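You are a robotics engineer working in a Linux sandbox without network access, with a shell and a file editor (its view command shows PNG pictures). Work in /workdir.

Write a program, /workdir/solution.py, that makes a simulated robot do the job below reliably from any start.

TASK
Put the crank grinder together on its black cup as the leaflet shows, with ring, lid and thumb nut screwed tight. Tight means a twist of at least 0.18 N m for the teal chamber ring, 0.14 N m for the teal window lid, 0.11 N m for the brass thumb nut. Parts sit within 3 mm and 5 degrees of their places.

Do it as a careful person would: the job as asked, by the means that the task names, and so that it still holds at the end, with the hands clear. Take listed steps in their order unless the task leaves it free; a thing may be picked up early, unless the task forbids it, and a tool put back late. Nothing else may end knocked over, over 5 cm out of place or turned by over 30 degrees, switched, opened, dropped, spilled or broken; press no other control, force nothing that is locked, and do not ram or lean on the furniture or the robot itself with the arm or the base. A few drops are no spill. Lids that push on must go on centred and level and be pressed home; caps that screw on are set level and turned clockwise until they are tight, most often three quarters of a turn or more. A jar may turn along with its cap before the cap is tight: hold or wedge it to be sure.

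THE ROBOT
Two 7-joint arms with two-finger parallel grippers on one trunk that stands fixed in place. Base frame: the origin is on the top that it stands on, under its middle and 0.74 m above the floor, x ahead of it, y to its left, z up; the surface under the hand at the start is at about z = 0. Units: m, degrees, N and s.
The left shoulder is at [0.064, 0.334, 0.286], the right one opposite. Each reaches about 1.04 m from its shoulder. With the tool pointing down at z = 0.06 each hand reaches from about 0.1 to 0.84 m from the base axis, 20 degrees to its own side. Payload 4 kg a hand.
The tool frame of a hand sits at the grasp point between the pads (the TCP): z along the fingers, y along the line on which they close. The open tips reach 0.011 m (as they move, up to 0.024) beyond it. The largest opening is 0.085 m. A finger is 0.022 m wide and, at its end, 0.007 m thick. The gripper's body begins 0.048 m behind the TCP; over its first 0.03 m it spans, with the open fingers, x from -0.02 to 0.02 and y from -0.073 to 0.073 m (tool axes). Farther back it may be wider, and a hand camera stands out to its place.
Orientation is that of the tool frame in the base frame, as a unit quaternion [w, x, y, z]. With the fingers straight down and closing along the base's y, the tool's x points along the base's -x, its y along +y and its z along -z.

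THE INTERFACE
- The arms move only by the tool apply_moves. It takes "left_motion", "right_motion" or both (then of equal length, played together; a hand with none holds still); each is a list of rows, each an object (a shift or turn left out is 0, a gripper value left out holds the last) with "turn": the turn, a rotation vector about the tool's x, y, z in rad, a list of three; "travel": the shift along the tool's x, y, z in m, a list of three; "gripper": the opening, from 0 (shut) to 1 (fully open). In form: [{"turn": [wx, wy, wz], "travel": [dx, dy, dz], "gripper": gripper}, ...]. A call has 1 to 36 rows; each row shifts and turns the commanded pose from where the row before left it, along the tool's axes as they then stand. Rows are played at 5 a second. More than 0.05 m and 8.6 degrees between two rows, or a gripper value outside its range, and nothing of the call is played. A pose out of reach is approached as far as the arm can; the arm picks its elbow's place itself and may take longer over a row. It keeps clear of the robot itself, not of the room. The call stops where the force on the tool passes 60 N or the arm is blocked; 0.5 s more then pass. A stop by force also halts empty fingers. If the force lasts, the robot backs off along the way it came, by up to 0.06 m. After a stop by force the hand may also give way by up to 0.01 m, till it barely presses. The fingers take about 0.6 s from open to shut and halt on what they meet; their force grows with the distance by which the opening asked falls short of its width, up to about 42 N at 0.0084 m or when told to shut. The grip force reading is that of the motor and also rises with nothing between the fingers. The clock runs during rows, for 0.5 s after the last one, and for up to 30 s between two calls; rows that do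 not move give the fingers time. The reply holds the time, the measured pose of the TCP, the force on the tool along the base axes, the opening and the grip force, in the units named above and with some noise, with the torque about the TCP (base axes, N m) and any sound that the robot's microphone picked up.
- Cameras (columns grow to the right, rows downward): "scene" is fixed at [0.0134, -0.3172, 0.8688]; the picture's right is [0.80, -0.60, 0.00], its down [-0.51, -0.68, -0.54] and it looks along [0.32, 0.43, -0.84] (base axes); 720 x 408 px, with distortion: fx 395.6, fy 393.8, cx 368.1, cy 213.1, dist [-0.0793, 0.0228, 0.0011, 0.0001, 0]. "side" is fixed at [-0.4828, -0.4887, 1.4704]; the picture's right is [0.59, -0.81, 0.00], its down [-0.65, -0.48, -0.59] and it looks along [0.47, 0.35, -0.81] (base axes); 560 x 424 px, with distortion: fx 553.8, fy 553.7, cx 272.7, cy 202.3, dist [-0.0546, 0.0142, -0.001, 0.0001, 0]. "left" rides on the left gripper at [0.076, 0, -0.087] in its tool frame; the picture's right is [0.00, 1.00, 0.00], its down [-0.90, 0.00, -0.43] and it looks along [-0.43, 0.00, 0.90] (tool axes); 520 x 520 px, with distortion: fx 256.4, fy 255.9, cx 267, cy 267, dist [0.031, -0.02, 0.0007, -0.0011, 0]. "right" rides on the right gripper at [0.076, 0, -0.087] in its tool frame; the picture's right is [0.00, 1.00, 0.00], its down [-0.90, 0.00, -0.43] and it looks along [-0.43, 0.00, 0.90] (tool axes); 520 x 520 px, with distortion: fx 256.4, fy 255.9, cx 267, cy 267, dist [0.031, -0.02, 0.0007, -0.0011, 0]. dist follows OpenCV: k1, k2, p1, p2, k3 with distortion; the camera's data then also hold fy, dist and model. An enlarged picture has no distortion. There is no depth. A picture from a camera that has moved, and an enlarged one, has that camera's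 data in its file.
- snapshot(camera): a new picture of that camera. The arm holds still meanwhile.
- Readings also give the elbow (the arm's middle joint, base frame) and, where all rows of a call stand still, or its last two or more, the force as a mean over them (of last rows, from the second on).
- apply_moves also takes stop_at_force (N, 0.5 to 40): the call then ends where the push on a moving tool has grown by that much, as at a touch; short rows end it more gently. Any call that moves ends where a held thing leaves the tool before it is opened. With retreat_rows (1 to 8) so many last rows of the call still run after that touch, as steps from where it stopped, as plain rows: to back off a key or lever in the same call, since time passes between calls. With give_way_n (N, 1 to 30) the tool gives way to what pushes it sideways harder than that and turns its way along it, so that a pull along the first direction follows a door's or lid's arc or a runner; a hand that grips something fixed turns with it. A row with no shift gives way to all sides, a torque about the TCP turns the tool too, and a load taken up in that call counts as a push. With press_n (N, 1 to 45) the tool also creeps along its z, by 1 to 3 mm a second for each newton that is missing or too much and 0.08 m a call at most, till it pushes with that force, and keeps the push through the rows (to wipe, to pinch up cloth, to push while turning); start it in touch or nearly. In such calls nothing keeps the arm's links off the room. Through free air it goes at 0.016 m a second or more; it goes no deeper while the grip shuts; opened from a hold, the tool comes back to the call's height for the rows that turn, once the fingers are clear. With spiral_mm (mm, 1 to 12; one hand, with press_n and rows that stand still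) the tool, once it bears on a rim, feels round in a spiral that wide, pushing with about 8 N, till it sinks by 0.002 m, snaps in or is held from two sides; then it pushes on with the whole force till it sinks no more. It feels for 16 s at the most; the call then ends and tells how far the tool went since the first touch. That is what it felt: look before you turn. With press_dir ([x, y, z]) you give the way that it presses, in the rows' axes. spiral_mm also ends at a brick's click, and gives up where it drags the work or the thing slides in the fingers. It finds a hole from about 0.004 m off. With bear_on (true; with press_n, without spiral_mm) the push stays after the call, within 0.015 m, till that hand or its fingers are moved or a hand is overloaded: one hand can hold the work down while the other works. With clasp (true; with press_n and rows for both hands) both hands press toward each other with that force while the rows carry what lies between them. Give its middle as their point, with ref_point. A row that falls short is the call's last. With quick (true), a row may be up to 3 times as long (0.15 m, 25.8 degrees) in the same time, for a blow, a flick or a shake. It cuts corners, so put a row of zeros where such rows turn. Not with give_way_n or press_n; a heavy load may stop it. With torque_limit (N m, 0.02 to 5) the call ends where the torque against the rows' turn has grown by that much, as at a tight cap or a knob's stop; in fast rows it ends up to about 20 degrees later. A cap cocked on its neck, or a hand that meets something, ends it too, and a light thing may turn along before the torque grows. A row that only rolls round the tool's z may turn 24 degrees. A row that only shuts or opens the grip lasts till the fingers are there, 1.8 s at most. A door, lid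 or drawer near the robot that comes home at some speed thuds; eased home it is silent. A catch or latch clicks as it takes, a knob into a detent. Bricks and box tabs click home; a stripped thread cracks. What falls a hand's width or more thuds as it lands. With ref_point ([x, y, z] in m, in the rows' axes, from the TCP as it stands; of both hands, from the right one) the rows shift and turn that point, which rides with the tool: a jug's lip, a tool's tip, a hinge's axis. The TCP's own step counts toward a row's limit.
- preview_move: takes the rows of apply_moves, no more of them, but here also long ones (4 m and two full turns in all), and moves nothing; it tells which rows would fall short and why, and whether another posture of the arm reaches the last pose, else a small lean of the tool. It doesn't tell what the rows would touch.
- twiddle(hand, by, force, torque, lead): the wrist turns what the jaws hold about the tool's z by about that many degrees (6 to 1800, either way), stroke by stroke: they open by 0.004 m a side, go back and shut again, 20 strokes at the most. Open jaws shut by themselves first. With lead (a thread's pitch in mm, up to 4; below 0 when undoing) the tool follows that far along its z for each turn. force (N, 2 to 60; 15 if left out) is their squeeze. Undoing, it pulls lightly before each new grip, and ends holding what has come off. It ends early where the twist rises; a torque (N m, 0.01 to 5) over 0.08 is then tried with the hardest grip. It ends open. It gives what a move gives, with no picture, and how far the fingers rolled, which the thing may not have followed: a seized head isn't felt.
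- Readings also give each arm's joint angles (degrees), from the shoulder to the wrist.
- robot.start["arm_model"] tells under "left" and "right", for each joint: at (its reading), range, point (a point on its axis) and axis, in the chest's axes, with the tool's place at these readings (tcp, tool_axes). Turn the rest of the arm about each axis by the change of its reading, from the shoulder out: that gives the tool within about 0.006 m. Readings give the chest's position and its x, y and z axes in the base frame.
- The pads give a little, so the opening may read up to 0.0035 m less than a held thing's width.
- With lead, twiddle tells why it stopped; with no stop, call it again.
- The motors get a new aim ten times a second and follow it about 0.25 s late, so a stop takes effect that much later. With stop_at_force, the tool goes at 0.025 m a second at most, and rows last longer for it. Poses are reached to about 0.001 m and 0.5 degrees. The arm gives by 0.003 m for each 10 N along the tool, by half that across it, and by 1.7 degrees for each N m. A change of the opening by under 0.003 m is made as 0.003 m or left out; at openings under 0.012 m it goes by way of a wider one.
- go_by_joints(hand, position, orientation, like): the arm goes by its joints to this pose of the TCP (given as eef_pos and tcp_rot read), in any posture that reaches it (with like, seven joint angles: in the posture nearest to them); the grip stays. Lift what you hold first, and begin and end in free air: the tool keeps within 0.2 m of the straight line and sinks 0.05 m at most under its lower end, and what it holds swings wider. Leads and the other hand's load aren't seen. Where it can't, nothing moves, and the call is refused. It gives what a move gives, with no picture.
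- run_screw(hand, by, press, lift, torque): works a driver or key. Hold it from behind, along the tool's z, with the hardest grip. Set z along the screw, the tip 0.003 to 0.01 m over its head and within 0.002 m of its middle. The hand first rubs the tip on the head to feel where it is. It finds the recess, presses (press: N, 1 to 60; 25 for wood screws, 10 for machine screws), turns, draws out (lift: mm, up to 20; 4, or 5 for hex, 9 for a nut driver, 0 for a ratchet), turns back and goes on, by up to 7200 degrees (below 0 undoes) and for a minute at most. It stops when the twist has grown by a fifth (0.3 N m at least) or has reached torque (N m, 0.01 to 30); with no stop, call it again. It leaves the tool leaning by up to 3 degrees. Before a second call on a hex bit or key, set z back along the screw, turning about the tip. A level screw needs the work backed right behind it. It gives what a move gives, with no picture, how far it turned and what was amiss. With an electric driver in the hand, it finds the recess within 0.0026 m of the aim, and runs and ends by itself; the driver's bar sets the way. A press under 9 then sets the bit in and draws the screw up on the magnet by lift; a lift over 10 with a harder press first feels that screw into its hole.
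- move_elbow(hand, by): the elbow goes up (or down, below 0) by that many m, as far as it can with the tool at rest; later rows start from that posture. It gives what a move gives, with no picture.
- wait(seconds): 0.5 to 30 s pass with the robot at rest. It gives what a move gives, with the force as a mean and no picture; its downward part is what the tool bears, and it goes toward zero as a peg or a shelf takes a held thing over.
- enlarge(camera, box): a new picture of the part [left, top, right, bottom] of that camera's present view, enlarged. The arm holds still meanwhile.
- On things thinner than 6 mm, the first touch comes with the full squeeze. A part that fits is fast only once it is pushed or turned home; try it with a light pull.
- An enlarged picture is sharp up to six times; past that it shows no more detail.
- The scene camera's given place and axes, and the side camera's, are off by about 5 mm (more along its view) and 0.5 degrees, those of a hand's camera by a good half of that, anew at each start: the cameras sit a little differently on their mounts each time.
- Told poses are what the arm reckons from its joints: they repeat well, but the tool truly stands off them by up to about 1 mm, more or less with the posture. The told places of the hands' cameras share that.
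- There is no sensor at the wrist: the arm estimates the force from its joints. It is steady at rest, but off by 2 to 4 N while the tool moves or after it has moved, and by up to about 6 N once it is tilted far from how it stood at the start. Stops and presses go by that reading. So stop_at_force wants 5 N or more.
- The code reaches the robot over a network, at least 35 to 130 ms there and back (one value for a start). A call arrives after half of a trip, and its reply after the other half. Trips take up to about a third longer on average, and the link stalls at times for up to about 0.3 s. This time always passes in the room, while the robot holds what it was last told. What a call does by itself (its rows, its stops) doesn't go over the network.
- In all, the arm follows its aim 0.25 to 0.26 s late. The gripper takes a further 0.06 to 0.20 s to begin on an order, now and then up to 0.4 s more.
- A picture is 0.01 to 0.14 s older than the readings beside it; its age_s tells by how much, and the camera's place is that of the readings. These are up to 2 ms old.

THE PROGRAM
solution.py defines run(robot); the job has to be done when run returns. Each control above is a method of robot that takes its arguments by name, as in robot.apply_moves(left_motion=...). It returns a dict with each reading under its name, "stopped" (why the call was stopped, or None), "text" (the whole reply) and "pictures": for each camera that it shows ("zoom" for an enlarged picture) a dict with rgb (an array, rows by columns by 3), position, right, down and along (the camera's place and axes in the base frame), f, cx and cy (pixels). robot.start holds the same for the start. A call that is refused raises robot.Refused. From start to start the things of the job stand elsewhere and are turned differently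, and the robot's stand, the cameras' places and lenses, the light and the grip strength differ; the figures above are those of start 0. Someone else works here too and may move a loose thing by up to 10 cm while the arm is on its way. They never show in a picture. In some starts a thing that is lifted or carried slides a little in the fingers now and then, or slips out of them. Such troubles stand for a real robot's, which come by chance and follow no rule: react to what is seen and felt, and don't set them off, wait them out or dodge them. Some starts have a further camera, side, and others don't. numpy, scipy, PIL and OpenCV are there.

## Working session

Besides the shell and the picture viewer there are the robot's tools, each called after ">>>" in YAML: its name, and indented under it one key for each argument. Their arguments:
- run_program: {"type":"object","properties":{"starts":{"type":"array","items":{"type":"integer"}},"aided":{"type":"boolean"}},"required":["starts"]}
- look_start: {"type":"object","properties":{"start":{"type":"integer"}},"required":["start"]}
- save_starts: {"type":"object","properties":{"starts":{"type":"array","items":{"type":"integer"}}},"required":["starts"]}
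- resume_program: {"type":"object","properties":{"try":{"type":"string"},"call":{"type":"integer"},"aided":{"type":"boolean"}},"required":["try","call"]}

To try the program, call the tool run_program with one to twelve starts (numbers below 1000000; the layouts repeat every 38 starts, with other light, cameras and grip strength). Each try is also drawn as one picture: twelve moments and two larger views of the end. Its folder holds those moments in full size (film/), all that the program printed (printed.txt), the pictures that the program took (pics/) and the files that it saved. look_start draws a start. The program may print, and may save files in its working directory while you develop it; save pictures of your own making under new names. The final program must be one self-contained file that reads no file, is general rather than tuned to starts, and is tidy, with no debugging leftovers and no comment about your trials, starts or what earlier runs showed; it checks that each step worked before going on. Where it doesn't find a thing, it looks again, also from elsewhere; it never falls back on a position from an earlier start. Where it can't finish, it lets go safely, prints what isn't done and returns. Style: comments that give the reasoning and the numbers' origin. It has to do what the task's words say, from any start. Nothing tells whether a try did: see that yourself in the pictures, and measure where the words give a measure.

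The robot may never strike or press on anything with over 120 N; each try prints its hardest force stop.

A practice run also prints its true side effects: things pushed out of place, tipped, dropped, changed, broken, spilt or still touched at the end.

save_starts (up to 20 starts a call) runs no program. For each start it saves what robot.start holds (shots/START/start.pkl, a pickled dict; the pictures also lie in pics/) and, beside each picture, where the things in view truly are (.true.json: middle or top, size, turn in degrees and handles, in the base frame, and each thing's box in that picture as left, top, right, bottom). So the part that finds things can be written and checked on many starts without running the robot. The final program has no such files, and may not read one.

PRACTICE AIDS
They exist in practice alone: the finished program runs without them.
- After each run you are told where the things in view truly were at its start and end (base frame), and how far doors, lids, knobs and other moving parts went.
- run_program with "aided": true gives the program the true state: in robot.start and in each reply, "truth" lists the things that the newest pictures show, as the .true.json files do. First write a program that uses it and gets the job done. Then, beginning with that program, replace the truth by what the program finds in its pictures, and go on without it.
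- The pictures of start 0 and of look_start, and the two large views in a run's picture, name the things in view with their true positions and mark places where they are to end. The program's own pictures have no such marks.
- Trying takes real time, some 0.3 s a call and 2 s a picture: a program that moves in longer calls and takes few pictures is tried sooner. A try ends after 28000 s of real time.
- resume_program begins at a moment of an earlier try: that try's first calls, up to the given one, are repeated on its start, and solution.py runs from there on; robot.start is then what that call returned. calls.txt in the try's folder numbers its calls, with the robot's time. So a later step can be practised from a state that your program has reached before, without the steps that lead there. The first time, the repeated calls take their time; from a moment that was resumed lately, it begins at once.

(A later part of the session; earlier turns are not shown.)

```bash
cd /workdir && cat src/a_head.py src/c_arm.py src/d_rig.py
```

```text
"""Assemble the crank grinder on its black cup."""
from collections import namedtuple
from itertools import chain, product

import cv2
import numpy as np
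from numpy.lib.stride_tricks import sliding_window_view
from scipy.spatial.transform import Rotation

MM = 0.001
UP = np.array([0.0, 0.0, 1.0])
LEVEL = np.array([1.0, 1.0, 0.0])
HANDS = ("left", "right")
SIDE = {"left": 1.0, "right": -1.0}
OTHER = {"left": "right", "right": "left"}


class Trouble(Exception):
    """A step did not work out; the caller may look again and repeat it."""


# ---------------------------------------------------------------- geometry

def vec(*values):
    return np.array(values, float)


def norm(v):
    return np.linalg.norm(v, axis=-1)


def wrap(angle, period=360.0):
    return (angle + period / 2) % period - period / 2


def heading(v):
    return np.degrees(np.arctan2(v[..., 1], v[..., 0]))


def toward(yaw):
    """Level unit vector(s) with the given heading in degrees."""
    a = np.radians(yaw)
    return np.stack([np.cos(a), np.sin(a), np.zeros_like(a)], -1)


def rotation(rotvec):
    """Matrices for an array of rotation vectors (rad)."""
    rotvec = np.array(rotvec, float)
    return Rotation.from_rotvec(rotvec.reshape(-1, 3)).as_matrix().reshape(rotvec.shape + (3,))


def rotvec(matrix):
    return Rotation.from_matrix(matrix.reshape(-1, 3, 3)).as_rotvec().reshape(matrix.shape[:-1])


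def spin(yaw):
    return rotation(np.radians(yaw)[..., None] * UP)


def apply(matrix, v):
    return np.einsum("...ij,...j->...i", matrix, v)


# A tool pose is six numbers: the TCP, the yaw in degrees (the heading of the tool's x, where the
# camera sits) and the level rotation vector, in degrees, by which the tool leans from straight
# down. Yaw is never wrapped, so a straight line between two poses says which way the wrist rolls.
DOWN = np.diag([1.0, -1.0, -1.0])


def pose_at(point, yaw, pitch=0.0):
    """A positive pitch swings the fingers toward the camera's side and the wrist away from it."""
    return np.r_[point, yaw, -pitch * toward(yaw + 90.0)[:2]]


def axes_of(pose):
    lean = np.concatenate([pose[..., 4:6], np.zeros_like(pose[..., :1])], -1)
    return rotation(np.radians(lean)) @ spin(pose[..., 3]) @ DOWN


def pose_of(point, axes):
    hinge = np.cross(-UP, axes[:, 2])
    lean = hinge * np.arctan2(norm(hinge), -axes[2, 2]) / max(norm(hinge), 1e-12)
    return np.r_[point, heading(rotation(-lean) @ axes[:, 0]), np.degrees(lean[:2])]


def shifted(pose, shift):
    return pose + np.r_[shift, 0.0, 0.0, 0.0]


def raised(pose, height):
    return np.r_[pose[:2], height, pose[3:]]


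def backed(pose, distance):
    """The pose drawn back along its fingers."""
    return shifted(pose, -distance * axes_of(pose)[:, 2])


def turned(pose, pivot, angle):
    """The pose swung about the upright through the pivot."""
    turn = spin(angle)
    return np.r_[pivot + turn @ (pose[:3] - pivot), pose[3] + angle, turn[:2, :2] @ pose[4:]]


def reach(gap):
    """How far the finger tips stand beyond the TCP: 11 mm when open, and more as the 57.5 mm
    links swing in (24 mm when shut, as the robot's description says)."""
    return 0.011 + np.sqrt(0.0575 ** 2 - (gap / 2 - 0.0056) ** 2) - 0.044


def grip_pose(point, yaw, pitch, width, inset):
    """The pose whose pads, `width` apart, have the point `inset` behind their tips."""
    return backed(pose_at(point, yaw, pitch), reach(width) - inset)


# ---------------------------------------------------------------- arms and obstacles

class Arm:
    """Kinematics of one arm from the robot's own model, for whole arrays of postures at once."""

    def __init__(self, start, hand):
        model = start["arm_model"][hand]
        chest, origin = np.array(start["chest axes"]).T, np.array(start["chest position"])
        self.at, self.range = np.array(model["at"]), np.array(model["range"])
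        self.points = np.array(model["point"]) @ chest.T + origin
        self.axes = np.array(model["axis"]) @ chest.T
        self.axes /= norm(self.axes)[:, None]
        self.tcp = chest @ model["tcp"] + origin
        self.tool = chest @ np.array(model["tool_axes"]).T
        # With all joints at zero the arm points straight up: that shows the lengths of upper
        # arm, forearm and hand, and the sense in which each joint counts.
        tcp, self.zero_tool, points, axes = self.forward(np.zeros(7))
        self.sense = np.sign(axes[:, 1] + axes[:, 2])
        self.shoulder = np.r_[points[0, :2], points[1, 2]]
        self.lengths = np.diff([points[1, 2], points[3, 2], points[5, 2], tcp[2]])

    def forward(self, q):
        """TCP, tool axes, and a point and the direction of each joint's axis."""
        turns = rotation(np.radians(q - self.at)[..., None] * self.axes)
        total, shift = np.broadcast_to(np.eye(3), q.shape[:-1] + (3, 3)), np.zeros(q.shape[:-1] + (3,))
        points, axes = [], []
        for i in range(7):
            points.append(total @ self.points[i] + shift)
            axes.append(total @ self.axes[i])
            total = total @ turns[..., i, :, :]
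            shift = points[-1] - total @ self.points[i]
        return total @ self.tcp + shift, total @ self.tool, np.stack(points, -2), np.stack(axes, -2)

    def upright(self, poses, flip=False):
        """Joint angles with the elbow straight up, good to a degree or two; NaN out of reach.
        With `flip` the wrist bends the other way, which suits a level hand."""
        upper, fore, hand = self.lengths
        tool = axes_of(poses)
        wrist = poses[..., :3] - hand * tool[..., 2] - self.shoulder
        span = norm(wrist)
        with np.errstate(invalid="ignore"):
            elbow = np.arccos((span ** 2 - upper ** 2 - fore ** 2) / (2 * upper * fore))
        swing = np.arctan2(wrist[..., 1], wrist[..., 0])
        lift = np.arccos(wrist[..., 2] / span) - np.arctan2(fore * np.sin(elbow), upper + fore * np.cos(elbow))
        forearm = spin(np.degrees(swing)) @ rotation(np.nan_to_num(lift + elbow)[..., None] * vec(0, 1, 0))
        rest = np.swapaxes(forearm, -1, -2) @ tool @ self.zero_tool.T
        angles = [swing, lift, 0 * swing, elbow, np.arctan2(rest[..., 1, 2], rest[..., 0, 2]),
                  np.arccos(np.clip(rest[..., 2, 2], -1, 1)), np.arctan2(rest[..., 2, 1], -rest[..., 2, 0])]
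        q = np.degrees(np.stack(angles, -1)) * self.sense
        return wrap(q * vec(1, 1, 1, 1, 1, -1, 1) + vec(0, 0, 0, 0, 180, 0, 180)) if flip else q

    def follow(self, q, paths):
        """Joint angles along paths (path, step, 6). apply_moves makes the least joint motion
        for each step, so the same rule foretells its postures; NaN where it would fall short."""
        q = np.tile(q, (len(paths), 1))
        tools, out = axes_of(paths), np.empty(paths.shape[:2] + (7,))
        lost = np.zeros(len(paths), bool)
        for k in range(paths.shape[1]):
            for _ in range(2):
                tcp, tool, points, axes = self.forward(q)
                error = np.concatenate([paths[:, k, :3] - tcp, rotvec(tools[:, k] @ np.swapaxes(tool, 1, 2))], 1)
                jac = np.concatenate([np.cross(axes, tcp[:, None] - points), axes], 2)
                gain = np.linalg.solve(np.swapaxes(jac, 1, 2) @ jac + 1e-4 * np.eye(6), error[..., None])
                q = q + np.degrees(jac @ gain)[..., 0]
            lost |= norm(error[:, :3]) > 0.01
            out[:, k] = np.where(lost[:, None], np.nan, q)
        return out

    def slack(self, q):
        """Degrees to the nearest joint limit. A nearly straight elbow or wrist counts as a limit too,
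        as does an upright upper arm turned crosswise: there the joints race for the tool to keep its line."""
        room = np.minimum(q - self.range[:, 0], self.range[:, 1] - q).min(-1)
        crosswise = np.hypot(2 * q[..., 1], (np.abs(q[..., 2]) - 90) / 2) - 6
        return np.nan_to_num(np.min([room, q[..., 3] - 20, np.abs(q[..., 5]) - 4, crosswise], 0), nan=-99.0)

    def balls(self, q, gap):
        """Centres and radii of balls that cover hand, forearm and upper arm."""
        tcp, tool, points, _ = self.forward(np.nan_to_num(q))
        hand = hand_balls(gap)
        share = np.linspace(0, 1, 6)[1:, None]
        wrist, elbow = points[..., 5:6, :], points[..., 3:4, :]
        centres = [tcp[..., None, :] + hand[:, :3] @ np.swapaxes(tool, -1, -2),
                   wrist + share * (elbow - wrist), elbow + share * (self.shoulder - elbow)]
        return np.concatenate(centres, -2), np.r_[hand[:, 3], [0.052] * 5, [0.062] * 5]


def hand_balls(gap):
    """x, y, z and radius in the tool frame, measured on pictures that one hand took of the other."""
    tip, balls = reach(gap), []
    for side in (-1, 1):
        balls += [(x, side * (gap / 2 + 0.004), tip - 0.005, 0.005) for x in (-0.006, 0.006)]
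        balls += [(x, side * (gap / 2 + 0.007), tip - back, 0.008) for x in (-0.004, 0.004) for back in (0.015, 0.028)]
        balls += [(0, side * (gap / 2 + 0.013), tip - 0.052, 0.02),
                  (0, side * (0.042 + gap / 6), -0.058, 0.02), (0, side * (0.042 + gap / 6), -0.08, 0.02),
                  (0.058, side * 0.022, -0.15, 0.03)]
    balls += [(0, 0, -0.072, 0.026), (-0.04, 0, -0.098, 0.027), (0.083, 0, -0.097, 0.023), (0.055, 0, -0.113, 0.012)]
    balls += [(0, 0, z, 0.042) for z in (-0.12, -0.16, -0.21)] + [(0, 0, z, 0.05) for z in (-0.26, -0.31)]
    return np.array(balls)


# An obstacle is a function that gives the distance of points from its surface.

def outside(*excess):
    excess = np.stack(excess)
    return np.linalg.norm(np.maximum(excess, 0), axis=0) + np.minimum(excess.max(0), 0)


def drum(centre, radius, height):
    return lambda p: outside(norm(p[..., :2] - centre[:2]) - radius, p[..., 2] - height)


def block(centre, yaw, size):
    def distance(p):
        excess = np.abs((p - centre) @ spin(yaw)) - np.array(size) / 2
        return outside(*np.moveaxis(excess, -1, 0))
    return distance


def rod(a, b, radius):
    def distance(p):
        share = np.clip((p - a) @ (b - a) / norm(b - a) ** 2, 0, 1)
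        return norm(p - a - share[..., None] * (b - a)) - radius
    return distance


# The leaflet is an A3 board that leans back by 30 degrees on a stand 7 mm thick and 196 mm deep.
BOARD_WIDTH, BOARD_LENGTH, BOARD_LEAN, BOARD_DEPTH = 0.42, 0.304, np.radians(30), 0.196


def easel(foot, yaw):
    """foot: the middle of the board's lower edge; yaw: the heading from its face to its back."""
    def distance(p):
        back, side, up = np.moveaxis((p - foot) @ spin(yaw), -1, 0)
        return outside(up * np.sin(BOARD_LEAN) - back * np.cos(BOARD_LEAN), back - BOARD_DEPTH,
                       np.abs(side) - BOARD_WIDTH / 2, up - BOARD_LENGTH * np.cos(BOARD_LEAN))
    return distance


# The robot's trunk, measured on pictures: a round foot, a neck, a flat bracket and a pole that leans back.
TRUNK = [drum(vec(0, 0), 0.053, 0.037), drum(vec(0, 0), 0.038, 0.08),
         block(vec(-0.018, 0, 0.086), 0.0, (0.178, 0.058, 0.03)), rod(vec(0, 0, 0.09), vec(-0.14, 0, 0.7), 0.024),
         rod(vec(-0.14, 0, 0.7), vec(-0.08, 0, 0.95), 0.07)]


# ---------------------------------------------------------------- moving

FULL_GAP = 0.085
SHUT = 0.0
# A move by joints may sink by 5 cm; from this height it still clears the leaflet's top at 0.265 m.
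ALOFT = 0.4


def opening(gap):
    return float(np.clip(gap / FULL_GAP, 0.0, 1.0))


def polyline(corners, step, turn=8.0):
    """Poses along straight legs, at most `step` and `turn` degrees apart. Each corner comes twice,
    so that the arm, which follows 0.25 s late, does not cut it."""
    poses = []
    for a, b in zip(corners[:-1], corners[1:]):
        d = b - a
        count = int(np.ceil(max(norm(d[:3]) / step, (abs(d[3]) + norm(d[4:])) / turn, 1e-6)))
        poses += [a] * bool(poses) + list(np.linspace(a, b, count + 1)[1:])
    return np.array(poses)


def rows_along(start, poses):
    poses = np.vstack([start, poses])
    tools = axes_of(poses)
    back = np.swapaxes(tools[:-1], 1, 2)
    return [{"travel": t.tolist(), "turn": w.tolist()}
            for t, w in zip(apply(back, np.diff(poses[:, :3], axis=0)), rotvec(back @ tools[1:]))]


class Rig:
    """The robot's readings, and motion that keeps clear of the obstacles it is told about."""

    def __init__(self, robot):
        self.robot = robot
        self.state = dict(robot.start)
        self.arms = {hand: Arm(robot.start, hand) for hand in HANDS}
        # Each arm stands on a column of 47 mm radius with the shoulder's housing on top.
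        self.body = TRUNK + [drum(arm.shoulder, 0.05, 0.3) for arm in self.arms.values()]
        self.housings = [rod(arm.shoulder - 0.06 * UP, arm.shoulder, 0.072) for arm in self.arms.values()]
        self.random = np.random.default_rng(0)
        # Rows count from the pose last commanded, which friction keeps up to 1 mm from the measured one.
        self.aims = {hand: self.pose(hand) for hand in HANDS}

    def call(self, name, **arguments):
        try:
            reply = getattr(self.robot, name)(**arguments)
        except self.robot.Refused as refusal:
            raise Trouble(f"{name} was refused: {refusal}") from None
        self.state.update(reply)
        return reply

    def pose(self, hand):
        w, x, y, z = self.state[hand + "_tcp_rot"]
        return pose_of(np.array(self.state[hand + "_eef_pos"]), Rotation.from_quat([x, y, z, w]).as_matrix())

    def joints(self, hand):
        return np.array(self.state[hand + "_joint angles"])

    def flipped(self, hand):
        """Whether the wrist bends backward, as it does to hold the stack from the side."""
        return self.joints(hand)[5] < 0

    def gap(self, hand):
        return float(np.clip(self.state[hand + "_finger_gap"], 0.0, FULL_GAP))

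    def play(self, hand, rows, **options):
        """Plays rows, 36 to a call. Returns why they stopped early, or None."""
        for first in range(0, len(rows), 36):
            batch = rows[first:first + 36]
            stopped = self.call("apply_moves", **{hand + "_motion": batch}, **options)["stopped"]
            if stopped:
                self.aims[hand] = self.pose(hand)
                if "left the tool" in stopped:
                    raise Trouble("the part has slipped out of the fingers")
                return stopped
            point, tool = self.aims[hand][:3], axes_of(self.aims[hand])
            for row in batch:
                point, tool = point + tool @ row.get("travel", np.zeros(3)), tool @ rotation(row.get("turn", np.zeros(3)))
            # Pressing leaves the tool 6 mm short at most; more than that means a row was out of reach.
            self.aims[hand] = pose_of(point, tool) if norm(point - self.pose(hand)[:3]) < 0.008 else self.pose(hand)
        return None

    def glide(self, hand, poses, **options):
        return self.play(hand, rows_along(self.aims[hand], poses), **options)

    def line(self, hand, goal, step=0.02, **options):
        """Straight to a nearby pose, rolling the short way round."""
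        start = self.aims[hand].copy()
        start[3] = goal[3] - wrap(goal[3] - start[3])
        return self.glide(hand, polyline([start, goal], step), **options)

    def shift(self, hand, by, step=0.02, **options):
        return self.line(hand, shifted(self.aims[hand], by), step, **options)

    def set_gap(self, hand, gap):
        self.play(hand, [{"gripper": opening(gap)}])

    def miss(self, hand):
        """By how much the tool is off the place commanded."""
        return self.pose(hand)[:3] - self.aims[hand][:3]

    def settle(self, hand):
        """For a hand in free air. The record of the commanded pose drifts, most after a stop, while
        friction scatters the measured one about it: the truth lies between the two."""
        error = self.pose(hand) - self.aims[hand]
        error[3] = wrap(error[3])
        self.aims[hand] = self.aims[hand] + error * (1.0 if norm(error[:3]) > 0.002 else 0.6)

    def relax(self, hand):
        """Takes the push off the tool without moving it."""
        self.shift(hand, self.miss(hand)[2] * UP)

    def limbs(self, looking=None):
        """Obstacles for the arms as they stand, without the hand whose camera is looking."""
        rods = []
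        for hand, arm in self.arms.items():
            tcp, _, points, _ = arm.forward(self.joints(hand))
            rods += [rod(arm.shoulder, points[3], 0.05), rod(points[3], points[5], 0.045)]
            rods += [rod(points[5], tcp, 0.06)] * (hand != looking)
        return rods

    def rate(self, hand, poses, gap, obstacles, load=None, flip=False):
        """A mark up to 15 for each row of poses (row, pose, 6): 10 for 20 mm of room, 5 for 30
        degrees to the joint limits; minus infinity where the arm cannot go."""
        arm = self.arms[hand]
        q = arm.upright(poses, flip)
        slack, marks = arm.slack(q).min(-1), np.full(len(poses), -np.inf)
        able = np.flatnonzero(slack > 3)
        if len(able):
            room = self.clearance(hand, q[able], gap, obstacles, load, other=False).min(-1)
            marks[able] = np.where(room > 0.002, 500 * np.minimum(room, 0.02) + np.minimum(slack[able], 30) / 6, -np.inf)
        return marks

    def clearance(self, hand, q, gap, obstacles, load=None, other=True, links=False):
        """Least distance, for each posture, of the arm and its load (balls in the tool frame), or
        of its two long links only, from the obstacles, the table, the robot's body and the other arm."""
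        arm = self.arms[hand]
        centres, radii = arm.balls(q, gap)
        if links:
            centres, radii = centres[..., -10:, :], radii[-10:]
        if load is not None:
            tcp, tool, _, _ = arm.forward(np.nan_to_num(q))
            centres = np.concatenate([tcp[..., None, :] + load[:, :3] @ np.swapaxes(tool, -1, -2), centres], -2)
            radii = np.r_[load[:, 3], radii]
        # The upper arm starts at its own shoulder, so it is left out against the body.
        low, low_radii = centres[..., :-5, :], radii[:-5]
        gaps = [(obstacle(low) - low_radii).min(-1) for obstacle in obstacles + self.body + self.housings]
        gaps.append((TRUNK[-2](centres) - radii).min(-1))
        # The table's height is known to a millimetre, so it needs half the room of what was seen;
        # finger tips and load, the small balls, are meant to get down to it.
        above = low[..., 2] - low_radii
        gaps.append(np.where(low_radii < 0.011, above + 0.012, 2 * above - 0.004).min(-1))
        if other:
            others, other_radii = self.arms[OTHER[hand]].balls(self.joints(OTHER[hand]), self.gap(OTHER[hand]))
            squares = (centres ** 2).sum(-1)[..., None] + (others ** 2).sum(-1) - 2 * centres @ others.T
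            gaps.append((np.sqrt(np.abs(squares)) - radii[:, None] - other_radii).min((-1, -2)))
        return np.min(gaps, 0)

    def reachable(self, hand, start, poses):
        """The robot's own check, which also knows how far it keeps from itself."""
        picked = poses[np.unique(np.linspace(0, len(poses) - 1, 36).round().astype(int))]
        return "every row is in reach" in self.call("preview_move", **{hand + "_motion": rows_along(start, picked)})["text"]

    def routes(self, start, goal, attempt):
        """Corners of candidate paths: first straight and over the top, then by random detours."""
        middle = (start + goal) / 2
        top = max(start[2], goal[2])
        if attempt == 0:
            yield [start, goal]
            for z in top + vec(0.0, 0.04, 0.1, 0.2):
                yield [start, raised(start, z), raised(goal, z), goal]
            return
        for _ in range(25):
            scatter = self.random.normal(size=6) * vec(0.05, 0.05, 0, 25, 4, 4) * attempt
            via = raised(middle + scatter, min(start[2], goal[2]) + self.random.choice([0, 0.03, 0.08, 0.16]) * attempt)
            z = max(via[2], top)
            yield [start, via, goal]
            yield [start, raised(start, z), raised(via, z), raised(goal, z), goal]

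    def plan(self, hand, goal, obstacles, load=None, then=(), step=0.04, margin=0.015, attempts=4):
        """Poses of a clear path to the goal from which the poses `then` can be reached in turn, or None."""
        arm, start, gap = self.arms[hand], self.aims[hand], self.gap(hand)
        goals = [goal + vec(0, 0, 0, 360 * k, 0, 0) for k in range(-2, 3) if abs(goal[3] + 360 * k - start[3]) < 400]
        slack_now = arm.slack(self.joints(hand))
        for attempt in range(attempts):
            routes = [route for end in goals for route in self.routes(start, end, attempt)]
            paths = [np.vstack([start, polyline(route, 0.02)]) for route in routes]
            tails = [polyline([path[-1]] + [pose + path[-1] - goal for pose in then], 0.03) if then else path[-1:]
                     for path in paths]
            count = max(len(path) + len(tail) for path, tail in zip(paths, tails))
            poses = np.array([np.vstack([path, tail] + [tail[-1]] * (count - len(path) - len(tail)))
                              for path, tail in zip(paths, tails)])
            joints = arm.follow(self.joints(hand), poses)
            costs = []
            for index in np.flatnonzero(arm.slack(joints).min(1) > min(2.5, slack_now - 0.5)):
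                path = paths[index]
                clear = self.clearance(hand, joints[index, :len(path)], gap, obstacles, load)
                # A path that begins or ends in a tight spot has to gain room as it leaves the spot.
                need = np.minimum.reduce([np.full(len(path), margin)] + [
                    clear[end] - 0.002 + 0.1 * norm(path[:, :3] - path[end, :3]) for end in (0, -1)])
                later = self.clearance(hand, joints[index, len(path):], gap, obstacles, links=True)
                if (clear >= need).all() and min(clear[-1], later.min()) > 0:
                    # Height costs extra with a load: what slips from low down stays upright.
                    height = 0 if load is None else 600 * path[:, 2].mean()
                    costs.append((len(path) + height, index))
            for _, index in sorted(costs)[:3]:
                if self.reachable(hand, start, poses[index, 1:]):
                    return polyline(routes[index], step)
        return None

    def travel(self, hand, goal, obstacles, load=None, then=()):
        """Goes to the goal by a clear path, gently with a load. Returns whether there was one."""
        path = self.plan(hand, goal, obstacles, load, then, 0.04 if load is None else 0.025)
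        if path is not None:
            # The last rows stand still, so that the arm is at rest for the picture that follows.
            stopped = self.glide(hand, np.vstack([path, path[-1], path[-1]]))
            if stopped or norm(self.pose(hand)[:3] - goal[:3]) > 0.012:
                raise Trouble(f"the {hand} arm fell short ({stopped or 'out of reach'})")
            self.settle(hand)
        return path is not None

    def ascent(self, hand, pose, q, obstacles):
        """The best straight way aloft from a pose and posture: the pose and posture at its end, and
        whether it is clear. Where the wrist would bend too far, the arm swings up at the shoulder."""
        arm, paths = self.arms[hand], []
        out = toward(heading(backed(pose, arm.lengths[2])[:3] - arm.shoulder))
        for angle, away in product((0, 15, 30, 45, 60), (0, 0.1, -0.1)):
            swing = rotation(np.radians(angle) * np.cross(out, UP))
            top = pose_of(arm.shoulder + swing @ (pose[:3] - arm.shoulder) + away * out, swing @ axes_of(pose))
            top[2] = ALOFT + arm.lengths[2] * max(axes_of(top)[2, 2], 0)
            top[3] = pose[3] + wrap(top[3] - pose[3])
            paths.append(np.linspace(pose, top, 25))
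        joints = arm.follow(q, np.array(paths))[:, 1:]
        slack, room = arm.slack(joints), self.clearance(hand, joints, self.gap(hand), obstacles)
        # A degree to a joint limit counts like a millimetre of room.
        marks = np.minimum(np.minimum(slack, 1000 * room), 15)
        best = np.argmax(marks.min(1) + marks.mean(1) - 0.01 * np.arange(len(paths)))
        return paths[best][-1], joints[best, -1], marks[best].min() > 0

    def leap(self, hand, goal, obstacles, then=(), flip=False):
        """Takes an empty hand aloft, by its joints to above the goal, and down to that, where its
        elbow is then on top. Unlike rows, this can flip the wrist. Returns whether it could."""
        entry, like, clear = self.ascent(hand, goal, np.nan_to_num(self.arms[hand].upright(goal, flip)), obstacles)
        if not clear:
            return False
        if self.aims[hand][2] < ALOFT - 0.01:
            if not self.travel(hand, self.ascent(hand, self.aims[hand], self.joints(hand), obstacles)[0], obstacles):
                return False
        x, y, z, w = Rotation.from_matrix(axes_of(entry)).as_quat()
        try:
            stopped = self.call("go_by_joints", hand=hand, position=entry[:3].tolist(), orientation=[w, x, y, z], like=like.tolist())["stopped"]
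        except Trouble:
            return False
        self.aims[hand] = self.pose(hand) if stopped else pose_of(entry[:3], axes_of(entry))
        return self.travel(hand, goal, obstacles, then=then)

    def roll_room(self, hand, obstacles):
        """How many degrees the hand can roll where it stands: counter-clockwise, and clockwise."""
        arm, pose, angles = self.arms[hand], self.aims[hand], np.arange(0, 440, 8.0)
        q = arm.follow(self.joints(hand), np.array([[turned(pose, pose[:3], sense * angle) for angle in angles] for sense in (1, -1)]))
        marks = np.minimum(arm.slack(q), 1000 * self.clearance(hand, q, self.gap(hand), obstacles))
        good = marks > min(6, marks[0, 0] - 1)
        return angles[good.cumprod(1).sum(1) - 1]
```

```bash
cd /workdir && cat src/e_view.py src/f_parts.py src/g_eyes.py
```

```text
# ---------------------------------------------------------------- pictures and outlines

class View:
    """A picture with its camera. For a hand camera, `tool` is the hand's pose and `mount` the
    camera's error on it: a shift (m) and a turn (rad), both in the tool's axes."""

    def __init__(self, picture, tool=None, mount=None):
        self.picture, self.tool = picture, tool
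        self.rgb = np.asarray(picture["rgb"])
        self.size = vec(*self.rgb.shape[1::-1])
        self.focal = vec(picture["f"], picture.get("fy", picture["f"]))
        self.middle = vec(picture["cx"], picture["cy"])
        self.dist = picture.get("dist")
        self.remount(np.zeros(6) if mount is None else mount)

    def remount(self, mount):
        tool = np.eye(3) if self.tool is None else axes_of(self.tool)
        self.origin = self.picture["position"] + tool @ mount[:3]
        self.axes = rotation(tool @ mount[3:]) @ np.array([self.picture[k] for k in ("right", "down", "along")]).T

    def project(self, points):
        local = (points - self.origin) @ self.axes
        xy = local[..., :2] / np.maximum(local[..., 2:], 1e-3)
        if self.dist is not None:
            k1, k2, p1, p2, k3 = self.dist
            x, y = xy[..., 0], xy[..., 1]
            # Beyond the picture's corners the lens polynomial would fold back into the picture.
            r2 = np.minimum(x * x + y * y, 2.5)
            xy = xy * (1 + r2 * (k1 + r2 * (k2 + r2 * k3)))[..., None] + np.stack(
                [2 * p1 * x * y + p2 * (r2 + 2 * x * x), p1 * (r2 + 2 * y * y) + 2 * p2 * x * y], -1)
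        return xy * self.focal + self.middle

    def shows(self, pixels, border=0):
        return ((pixels >= border) & (pixels <= self.size - 1 - border)).all(-1)

    def scale(self, point):
        """Pixels to a metre at that point."""
        return self.focal[0] / ((point - self.origin) @ self.axes[:, 2])


def sample(image, pixels):
    return cv2.remap(image, pixels.astype(np.float32), None, cv2.INTER_LINEAR, borderMode=cv2.BORDER_REPLICATE)


class Spot(namedtuple("Spot", "point axes")):
    """Where a part is: the middle of its underside, and its axes (z up when it stands upright)."""

    def moved(self, change):
        return Spot(self.point + change[:3], rotation(change[3:]) @ self.axes)

    def place(self, local):
        return self.point + local @ self.axes.T

    def within(self, pose):
        """The same spot in the frame of a tool pose."""
        tool = axes_of(pose)
        return Spot((self.point - pose[:3]) @ tool, tool.T @ self.axes)

    def carried(self, pose):
        """The reverse of `within`."""
        tool = axes_of(pose)
        return Spot(pose[:3] + tool @ self.point, tool @ self.axes)

    def variants(self, heights=(0,), turns=((0, 0, 0),)):
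        """The spot raised by each of the heights and turned by each rotation vector (degrees)."""
        return [self.moved(np.r_[height * UP, np.radians(turn)]) for height in heights for turn in turns]

    def level(self, point, yaw):
        """For a spot in the tool frame: the tool pose that carries it upright to the point."""
        axis = DOWN @ self.axes[:, 2]
        hinge = np.cross(axis, UP)
        lean = hinge * np.arctan2(norm(hinge), axis[2]) / max(norm(hinge), 1e-12)
        return turned(np.r_[point - rotation(lean) @ DOWN @ self.point, 0.0, np.degrees(lean[:2])], point, yaw)

    @property
    def tilt(self):
        return np.degrees(np.arccos(np.clip(self.axes[2, 2], -1, 1)))

    @property
    def yaw(self):
        return heading(self.axes[:, 0])


def standing(point, yaw=0.0):
    return Spot(np.array(point, float), spin(yaw))


class Shape:
    """The edges of a part and the solids that can hide them, in mm from the middle of its underside.
    circles: (radius, z[, x]); lines: (x, y, z, x, y, z); walls: (radius, low, high[, x]), which show
    an edge where the sight grazes them; tubes: (inner, outer, low, high[, x]); bars: middle and half size."""

    def __init__(self, circles=(), lines=(), walls=(), tubes=(), bars=()):
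        edges = []
        for radius, z, *x in circles:
            around = np.linspace(0, 360, int(24 + 3 * radius), endpoint=False)
            edges.append(np.c_[radius * toward(around) + vec(sum(x), 0, z), toward(around + 90), 0 * toward(around)])
        straights = [(vec(*line[:3]), vec(*line[3:]), vec(0, 0, 0), 1.5) for line in lines]
        straights += [(radius * out + vec(sum(x), 0, low), radius * out + vec(sum(x), 0, high), out, 0.7)
                      for radius, low, high, *x in walls for out in toward(np.arange(0, 360, 10.0))]
        for a, b, out, density in straights:
            points = np.linspace(a, b, int(3 + density * norm(b - a)))[1:-1]
            edges.append(np.c_[points, np.tile(np.r_[(b - a) / norm(b - a), out], (len(points), 1))])
        points, self.tangents, self.outward = np.hsplit(np.concatenate(edges), 3)
        self.points = points * MM
        self.tubes = np.array([list(tube) + [0] * (5 - len(tube)) for tube in tubes]).reshape(-1, 5) * MM
        self.bars = np.array(bars).reshape(-1, 2, 3) * MM

    def visible(self, view, spot, gap=None):
        """The indices of the edge points that neither the part itself nor the fingers (at this gap) hide."""
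        sight = (view.origin - spot.point) @ spot.axes - self.points
        grazed = np.abs((sight * self.outward).sum(1)) <= np.sin(np.radians(5)) * norm(sight[:, :2])
        index = np.flatnonzero(grazed & view.shows(view.project(spot.place(self.points)), 3))
        rays = self.points[index, None] + (sight / norm(sight)[:, None])[index, None] * np.arange(0.7, 56, 0.7)[:, None] * MM
        hidden = np.zeros(rays.shape[:2], bool)
        for inner, outer, low, high, x in self.tubes:
            square = (rays[..., 0] - x) ** 2 + rays[..., 1] ** 2
            hidden |= (square >= inner ** 2) & (square < outer ** 2) & (rays[..., 2] > low) & (rays[..., 2] < high)
        for middle, half in self.bars:
            hidden |= (np.abs(rays - middle) < half).all(-1)
        if gap is not None:
            x, y, z = np.moveaxis((spot.place(rays) - view.tool[:3]) @ axes_of(view.tool), -1, 0)
            hidden |= (np.abs(x) < 0.012) & (np.abs(np.abs(y) - gap / 2 - 0.007) < 0.0077) & (z < reach(gap) + MM)
        return index[~hidden.any(1)]


class Tracer:
    """Lays a shape's edges on the edges in one picture."""

    def __init__(self, view, shape, gap=None):
        self.view, self.shape, self.gap = view, shape, gap
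        # A logarithm makes the faint edges of black parts count like those of bright ones.
        self.image = cv2.GaussianBlur(np.log(view.rgb.astype(np.float32) + 20), (0, 0), 1.0)

    def outline(self, spot):
        """The visible edge points: their indices, pixels, and normals in the picture."""
        index = self.shape.visible(self.view, spot, self.gap)
        if len(index) < 12:
            raise Trouble("the part is out of the picture")
        points = self.shape.points[index]
        pixels = self.view.project(spot.place(points))
        along = self.view.project(spot.place(points + 0.1 * MM * self.shape.tangents[index])) - pixels
        return index, pixels, along[:, ::-1] * vec(1, -1) / norm(along)[:, None]

    def profiles(self, spot, width):
        """The outline, and for each of its points the picture's edge strength along its normal, a pixel apart."""
        index, pixels, normals = self.outline(spot)
        across = pixels[:, None] + np.arange(-width - 1, width + 2)[:, None] * normals[:, None]
        values = sum(sample(self.image, across + k * normals[:, None, ::-1] * vec(-1, 1)) for k in (-2, 0, 2)) / 3
        return index, pixels, normals, norm(values[:, 2:] - values[:, :-2]) / 2

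    def search(self, spot, radius):
        """The level shift, up to `radius`, that puts most of the part's edges on edges, and its score."""
        scale = self.view.scale(spot.point)
        width = int(radius * scale * 1.1) + 2
        index, pixels, normals, strength = self.profiles(spot, width)
        strength = np.minimum(strength, 0.12) ** 0.5
        steps = np.arange(-radius, radius, 1.5 / scale)
        grid = np.stack(np.meshgrid(steps, steps), -1).reshape(-1, 2)
        grid = grid[norm(grid) <= radius]
        points = spot.place(self.shape.points[index])
        slopes = np.array([((self.view.project(points + MM * axis) - pixels) * normals).sum(1) / MM for axis in np.eye(3)[:2]])
        columns = np.clip(np.rint(grid @ slopes).astype(int) + width, 0, 2 * width)
        score = strength[np.arange(len(index)), columns].mean(1)
        return Spot(spot.point + np.r_[grid[score.argmax()], 0], spot.axes), score.max()

    def sweep(self, spots, radius):
        """A coarse search for many spots, in cells of 1 mm: for each its best score and the line
        of sight on which it then lies."""
        cell, span = self.view.scale(spots[0].point) * MM, int(radius / MM)
        image = cv2.GaussianBlur(self.image, (0, 0), 0.3 * cell)
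        dy, dx = np.gradient(image, axis=(0, 1))
        edges = np.array([np.minimum(norm(dx * x + dy * y) * cell, 0.25) for x, y, _ in toward(np.arange(0, 180, 22.5))])
        # Texture has edges of all directions: only what one direction has over the others counts.
        edges = np.sqrt(np.maximum(edges - 0.7 * edges.mean(0), 0))
        edges = np.array([cv2.resize(cv2.GaussianBlur(edge, (0, 0), 0.6 * cell), None, fx=1 / cell, fy=1 / cell) for edge in edges])
        windows = sliding_window_view(np.pad(edges, ((0, 0), (span, span + 2), (span, span + 2))), (2 * span + 1,) * 2, (1, 2))
        scores, sights = [], []
        for spot in spots:
            _, pixels, normals = self.outline(spot)
            columns, rows = (pixels / cell).astype(int).T
            score = windows[np.rint(heading(normals) / 22.5).astype(int) % 8, rows, columns].mean(0)
            shift = (vec(*np.unravel_index(score.argmax(), score.shape))[::-1] - span) * cell
            scores.append(score.max())
            sights.append(self.view.axes @ np.r_[(self.view.project(spot.point) + shift - self.view.middle) / self.view.focal, 1])
        return np.array(scores), np.array(sights) / norm(np.array(sights))[:, None]

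    def match(self, spot, width):
        """Pairs each edge point with the strongest picture edge near it, to a part of a pixel."""
        index, pixels, normals, strength = self.profiles(spot, int(2 * width) + 1)
        left, mid, right = strength[:, :-2], strength[:, 1:-1], strength[:, 2:]
        offsets = np.arange(mid.shape[1]) - mid.shape[1] // 2
        peaks = np.where((mid > left) & (mid >= right) & (mid > 0.012), mid ** 0.5, 0) * np.exp(-0.5 * (offsets / width) ** 2)
        pick = np.arange(len(index)), peaks.argmax(1)
        found = peaks[pick] > 0
        a, b, c = left[pick][found], mid[pick][found], right[pick][found]
        offset = offsets[pick[1]][found] + 0.5 * (a - c) / (a - 2 * b + c)
        self.seen, self.index, self.normals = len(index), index[found], normals[found]
        self.targets = pixels[found] + offset[:, None] * self.normals
        self.weights = np.minimum(b / 0.05, 1.0) ** 0.5

    def misses(self, spot):
        return ((self.view.project(spot.place(self.shape.points[self.index])) - self.targets) * self.normals).sum(1)

    def support(self, spot):
        """The share of the visible edge points that lie on a picture edge."""
        self.match(spot, 1.5)
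        return (self.weights * (np.abs(self.misses(spot)) < 1.3)).sum() / self.seen


def solve(residuals, spread):
    """Robust least squares for a change whose entries are expected within `spread` (0: fixed)."""
    spread = np.array(spread, float)
    free = np.eye(len(spread))[spread > 0] * spread
    x = np.zeros(len(free))
    # The first round takes all points alike; later ones discount those that lie far off.
    for scale in (30.0, 2.0, 1.0, 1.0, 1.0):
        misses = residuals(x @ free)
        jac = np.array([residuals((x + 0.01 * unit) @ free) - misses for unit in np.eye(len(x))]).T / 0.01
        # Edge points err in runs, not one by one: ten of them count as one good to half a pixel.
        weights = 0.4 / (1 + (misses / scale) ** 2)
        x = x - np.linalg.solve(jac.T @ (weights[:, None] * jac) + np.eye(len(x)), jac.T @ (weights * misses) + x)
    return x @ free


def refine(tracers, start, spread, widths=(5, 3, 2, 1.5)):
    """The spot near `start` (within `spread`: shift in m, turn in rad) that fits the pictures best."""
    spot = start
    for width in widths:
        for tracer in tracers:
            tracer.match(spot, width)
        spot = start.moved(solve(lambda change: np.concatenate([t.weights * t.misses(start.moved(change)) for t in tracers]), spread))
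    return spot


# ---------------------------------------------------------------- the parts

def square(half, z):
    corners = [(half, half), (-half, half), (-half, -half), (half, -half)]
    return [(*a, z, *b, z) for a, b in zip(corners, corners[1:] + corners[:1])]


# Where the pads go on a part (m), how far apart they then are, and whether it is round there.
Grip = namedtuple("Grip", "point width round")


def grip_at(z, width, x=0.0, is_round=True):
    return Grip(vec(x, 0, z) * MM, width * MM, is_round)


class Part:
    """Sizes in mm, measured on enlarged pictures. patch: least and greatest breadth of its patch of
    colour, and that patch's height; grip: for putting it on; spare: the grip for a part that lies
    over; seat: height of its underside in the finished grinder; bulk: drums (x, radius, height)
    that cover it; thread: its length and pitch; top: the edges by which it is measured when it
    stands; rest: its other edges."""

    def __init__(self, name, colour, patch, grip, spare, seat, bulk, top, rest, thread=(0, 0)):
        self.name, self.colour, self.patch = name, colour, np.array(patch) * MM
        self.grip, self.spare, self.width, self.seat = grip, spare, grip.width, seat * MM
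        self.thread, self.pitch = np.array(thread) * MM
        around = toward(np.arange(0, 360, 45.0))
        self.drums = np.array([[vec(x, 0, z) + radius * out for z in (0, height) for out in around] for x, radius, height in bulk]) * MM
        self.height = self.drums[..., 2].max()
        self.middle = vec(spare.point[0], 0, self.patch[2])
        self.span = norm(self.drums - self.middle).max()
        self.shape = Shape(**top)
        self.whole = Shape(**{kind: top.get(kind, []) + rest.get(kind, []) for kind in {**top, **rest}})

    def top(self, spot):
        return spot.place(self.drums)[..., 2].max()

    def obstacles(self, spot):
        return [drum(rims.mean(0), norm((rims - rims.mean(0))[:, :2]).max(), rims[:, 2].max()) for rims in spot.place(self.drums)]

    def balls(self, spot):
        """Balls of 6 mm radius just inside the part's rims, which are what could strike something."""
        inward = self.drums.mean(1, keepdims=True) - self.drums
        centres = self.drums + 0.006 * (np.sign(inward) * UP + inward * LEVEL / norm(inward * LEVEL)[..., None])
        return np.insert(spot.place(centres.reshape(-1, 3)), 3, 0.006, axis=1)

    def resting(self, axes, point):
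        """The spot with these axes whose middle is over the point and whose lowest edge is level with it."""
        return Spot(point - np.r_[(axes @ self.middle)[:2], (self.whole.points @ axes[2]).min()], axes)


# The crank's knob: its distance from the shaft and its thickness.
CRANK_ARM, KNOB_WIDTH = 0.0421, 0.015
CUP = Part("cup", "black", (42, 80, 11), grip_at(9, 56), grip_at(8, 56), 0, [(0, 28, 21)],
           dict(circles=[(28, 15.5), (21.97, 20.35), (22.8, 21.2), (24, 21.3), (24.9, 20.2)],
                tubes=[(22.1, 27.8, 1, 15.3), (22.1, 24.7, 1, 20.1)]),
           dict(circles=[(27.9, 1)], tubes=[(0, 26.8, 0.2, 2)], walls=[(28, 1, 15.5)]))
SCREEN = Part("screen", "yellow", (36, 66, 8), grip_at(11.5, 49), grip_at(8, 49), 17.2, [(0, 24.5, 12.4)],
              dict(circles=[(24.55, 11.7), (23.8, 12.5), (18.42, 12)], tubes=[(18.5, 24.4, 4, 11.6)]),
              dict(circles=[(24.55, 4.3), (21.5, 0.5), (18.42, 0.8)], tubes=[(18.6, 21.3, 0.6, 4)], walls=[(24.55, 4.3, 11.7)]))
RING = Part("ring", "teal", (42, 80, 17), grip_at(18, 56), grip_at(14, 56), 16.2, [(0, 28, 33)],
            dict(circles=[(27.95, 27.5), (21.95, 32.3), (22.8, 33.1), (24, 33.2), (24.7, 32)],
                 tubes=[(22.1, 27.8, 12.5, 27.3), (22.1, 24.6, 12.5, 31.9)]),
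            dict(circles=[(27.85, 0.3), (25.4, 0.3), (21.9, 12.3)], tubes=[(25.6, 27.7, 0.4, 12.5)], walls=[(28, 1, 27.5)]), thread=(3.4, 1.5))
PLATE = Part("plate", "red", (36, 66, 10), grip_at(12, 49), grip_at(10, 49), 45.3, [(0, 24.5, 16)],
             dict(circles=[(24.55, 15.25), (22.28, 15.35), (22.9, 16.1), (23.85, 16.2), (1.5, 14.6)], tubes=[(22.4, 24.4, 4, 15.2)]),
             dict(circles=[(24.55, 4), (21.7, 0), (18.42, 0)], tubes=[(18.5, 21.5, 0.2, 4), (0, 22.4, 4.2, 6)], walls=[(24.55, 4, 15.2)]))
ROTOR = Part("rotor", "purple", (28, 58, 9), grip_at(20, 12), grip_at(9, 43), 52.5, [(0, 21.5, 11), (0, 6, 41)],
             dict(circles=[(21.55, 10.5), (6.05, 21.3), (2, 41.2), (3, 39.9)],
                  tubes=[(0, 21.4, 9, 10.4), (0, 5.9, 0, 21.2), (0, 4.5, 0, 30), (0, 2.9, 0, 39.8)]),
             dict(circles=[(21.55, 8.7), (6, 0), (3, 0)], walls=[(6.05, 11, 21.3), (3, 30, 39.9)]))
LID = Part("lid", "teal", (42, 80, 13), grip_at(13, 56), grip_at(11, 56), 44.8, [(0, 28, 22.5)],
           dict(circles=[(28, 21.4), (27.1, 22.5), (22.4, 22.5), (9.65, 22.5), (6.62, 22.6)], tubes=[(25.6, 27.7, 0.4, 21.3)]),
           dict(circles=[(27.85, 0.3), (25.4, 0.3)], walls=[(28, 1, 21.4)]), thread=(2.9, 1.5))
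CRANK = Part("crank", "black", (7, 28, 20), grip_at(7.5, 18, is_round=False), grip_at(20, 15, 42.1), 74.5,
             [(0, 12, 8), (21, 9, 8), (42, 9, 30.5)],
             dict(circles=[(7.48, 28.15, 42.1), (5.53, 30.5, 42.1)], tubes=[(0, 7.3, 8, 28, 42.1)],
                  lines=square(8.93, 7.7) + square(4.4, 7.7) + [(10, y, 7.35, 46, y, 7.35) for y in (-6.8, 6.8)]),
             dict(lines=square(8.93, 0) + square(4.4, 0) + [(10, y, 0.3, 49, y, 0.3) for y in (-6.8, 6.8)]
                  + [(49, -6.8, z, 49, 6.8, z) for z in (0.3, 7.35)]
                  + [(x, side * y, 0, x, side * y, 7.5) for x, y in ((-8.93, 8.93), (8.93, 8.93), (49, 6.8)) for side in (-1, 1)],
                  walls=[(7.48, 8, 28.15, 42.1)], bars=[(0, 0, 3.85, 8.8, 8.8, 3.7), (28, 0, 3.85, 20.8, 6.7, 3.4)]))
NUT = Part("nut", "yellow", (10, 30, 7), grip_at(11, 20), grip_at(6, 20), 82.3, [(0, 10, 12)],
           dict(circles=[(9.45, 12), (10, 11.1), (3.7, 12), (3.45, 11.6)], tubes=[(3.6, 9.8, 0, 11)]),
           dict(circles=[(9.45, 0), (10, 0.9), (4.2, 0), (3.4, 0.8)], walls=[(10.2, 1.5, 10.5)]), thread=(5.8, 1))
# The order of the leaflet's eight steps.
ORDER = (CUP, SCREEN, RING, PLATE, ROTOR, LID, CRANK, NUT)
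# The rotor's 8 mm square, which the crank's hole has to meet.
SHAFT = Shape(lines=square(4, 29.9) + square(4, 22), tubes=[(0, 3, 0, 40.5), (0, 3.9, 0, 29)])
# A part that leans by less than this counts as standing; a loose crank on its square hangs by 10 degrees.
STANDING = 14.0


def attitudes(part):
    """Axes for the ways in which a part can lie, some 9 degrees apart. A round part may have any tilt.
    The crank stands or leans, lies on either side, or rests upside down on its knob and hub."""
    if part is CRANK:
        turns = [(x, y) for x in (-15, 0, 15) for y in (-30, -15, 0, 15)] + [(-90, 0), (90, 0), (0, -154)]
        return [spin(yaw) @ rotation(np.radians([x, y, 0])) for x, y in turns for yaw in np.arange(0, 360, 8.0)]
    return [spin(yaw) @ rotation([0, tilt, 0]) for tilt in np.linspace(0, np.pi, 21)
            for yaw in np.linspace(0, 360, int(1 + 40 * np.sin(tilt)), endpoint=False)]


# ---------------------------------------------------------------- measuring from close by

# How far a hand camera may sit off its told place (m) and turn (rad), in the tool's axes.
MOUNT_SPREAD = (0.003, 0.003, 0.006, 0.007, 0.007, 0.007)
# The share of an outline's points that must lie on edges. The right part gives some 80 %, a wrong
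# one up to 50 %, the bare table 25 %. To tell a part it takes the first; to confirm one where it is
# expected, or to tell one in three views, the second; the third where some edges are hidden or faint.
SEEN, GLIMPSED, FAINT = 0.66, 0.57, 0.48
Fit = namedtuple("Fit", "spot support tracer")


class Eyes:
    """The hand cameras, with what has been learnt about how they sit on their hands."""

    def __init__(self, rig):
        self.rig = rig
        self.first = {hand: View(rig.robot.start["pictures"][hand], rig.pose(hand)) for hand in HANDS}
        self.mounts = {}

    def zoom(self, hand, points, margin):
        """An enlarged picture of the points, with a margin (m) round them."""
        first = self.first[hand]
        seen = Spot(points.mean(0), np.eye(3)).within(self.rig.pose(hand)).carried(first.tool)
        pixels = first.project(seen.place(points - points.mean(0)))
        middle = (pixels.min(0) + pixels.max(0)) / 2
        if not first.shows(middle):
            raise Trouble("the place is out of the camera's view")
        # Enlarging more than six times shows no more detail.
        size = max(np.ptp(pixels, axis=0).max() / 2 + margin * first.scale(seen.point), first.size[0] / 12)
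        box = np.clip(np.r_[middle - size, middle + size], 0, np.tile(first.size, 2))
        picture = self.rig.call("enlarge", camera=hand, box=[int(v) for v in box])["pictures"]["zoom"]
        return View(picture, self.rig.pose(hand), self.mounts.get(hand))

    def fit(self, hand, part, guesses, radius, spread):
        """Takes a picture and finds the part within `radius` of one of the guessed spots.
        A part that is out of the picture has no support."""
        shape = part.shape if min(guess.tilt for guess in guesses) < 40 else part.whole
        points = np.concatenate([guess.place(shape.points[::5]) for guess in guesses])
        try:
            return find(Tracer(self.zoom(hand, points, radius + 0.003), shape, self.rig.gap(hand)), guesses, radius, spread)
        except Trouble:
            return Fit(guesses[0], 0.0, None)

    def calibrate(self, hand, fits):
        """Finds the camera's mount from fits of one round part that stands on the table, seen from
        several sides. Each view may be off by 0.15 mm of its own, as the arm's readings are."""
        spots, _, tracers = zip(*fits)
        middle = standing(np.mean([spot.point for spot in spots], 0) * LEVEL)

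        def arrange(x):
            for tracer in tracers:
                tracer.view.remount(x[:6])
            return [standing(middle.point + np.r_[x[6:8], 0] + own) for own in x[8:].reshape(-1, 3)]

        spread = MOUNT_SPREAD + (0.005, 0.005) + (0.00015,) * 3 * len(tracers)
        for width in (2, 2, 1.5):
            for tracer, spot in zip(tracers, spots):
                tracer.match(spot, width)
            x = solve(lambda x: np.concatenate([t.weights * t.misses(spot) for t, spot in zip(tracers, arrange(x))]), spread)
            spots = arrange(x)
        if min(tracer.support(spot) for tracer, spot in zip(tracers, spots)) < SEEN:
            raise Trouble("the views of the part disagree")
        self.mounts[hand] = x[:6]
        self.first[hand].remount(x[:6])


def surest(fits):
    return max(fits, key=lambda fit: fit.support)


def find(tracer, guesses, radius, spread):
    found = sorted((tracer.search(guess, radius) for guess in guesses), key=lambda pair: -pair[1])
    # The search treats edges as straight, so on a small part a long shift needs a second, short one.
    spots = [refine([tracer], start, spread) for spot, _ in found[:3] for start in (spot, tracer.search(spot, 0.003)[0])]
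    return surest(Fit(spot, tracer.support(spot), tracer) for spot in spots)


def sweep(tracers, guesses, radius):
    """The guesses, best first, each moved to where its lines of sight cross."""
    scores, sights = (np.array(each) for each in zip(*(tracer.sweep(guesses, radius) for tracer in tracers)))
    across = np.eye(3) - sights[..., None] * sights[..., None, :]
    origins = np.array([tracer.view.origin for tracer in tracers])[:, None]
    # A faint pull toward the guess settles what nearly parallel sights leave open.
    points = np.linalg.solve(across.sum(0) + 0.01 * np.eye(3), (apply(across, origins).sum(0) + 0.01 * np.array([g.point for g in guesses]))[..., None])
    return [Spot(points[index, :, 0], guesses[index].axes) for index in np.argsort(-scores.sum(0))]


def find_lying(part, views, point, radius):
    """Finds a part however it lies, near a point on what bears it, in pictures from several sides."""
    tracers = [Tracer(view, part.whole) for view in views]
    # A shifted outline is seen from a slightly wrong angle, so the first round only finds the place.
    for _ in range(2):
        guesses = sweep(tracers, [part.resting(axes, point) for axes in attitudes(part)], radius)
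        point = np.r_[guesses[0].place(part.middle)[:2], point[2]]

    def judge(guess):
        spot = refine(tracers, guess, (0.003,) * 3 + (0.1,) * 3, (8, 5, 3))
        # The arm's readings put each view up to a millimetre off.
        support = np.mean([tracer.support(refine([tracer], spot, (0.0005,) * 3 + (0.01,) * 3)) for tracer in tracers])
        # A part neither floats nor sinks in; on another part, the height of its rest is less sure.
        rests = abs(spot.place(part.whole.points)[:, 2].min() - point[2]) < 0.0035 + 0.2 * point[2]
        return Fit(spot, support * rests, tracers[0])

    # The coarse score favours outlines with few edges, so each way of lying gets its own chance.
    bands = ((0, 5), (5, 50), (50, 130), (130, 175), (175, 181))
    best = surest(judge(guess) for low, high in bands for guess in [guess for guess in guesses if low <= guess.tilt < high][:2])
    if part is NUT:
        # Its faces differ only in the bore's countersink, which is wider underneath.
        return surest(judge(spot) for spot in (best.spot, Spot(best.spot.place(NUT.height * UP), best.spot.axes @ DOWN)))
    return best
```

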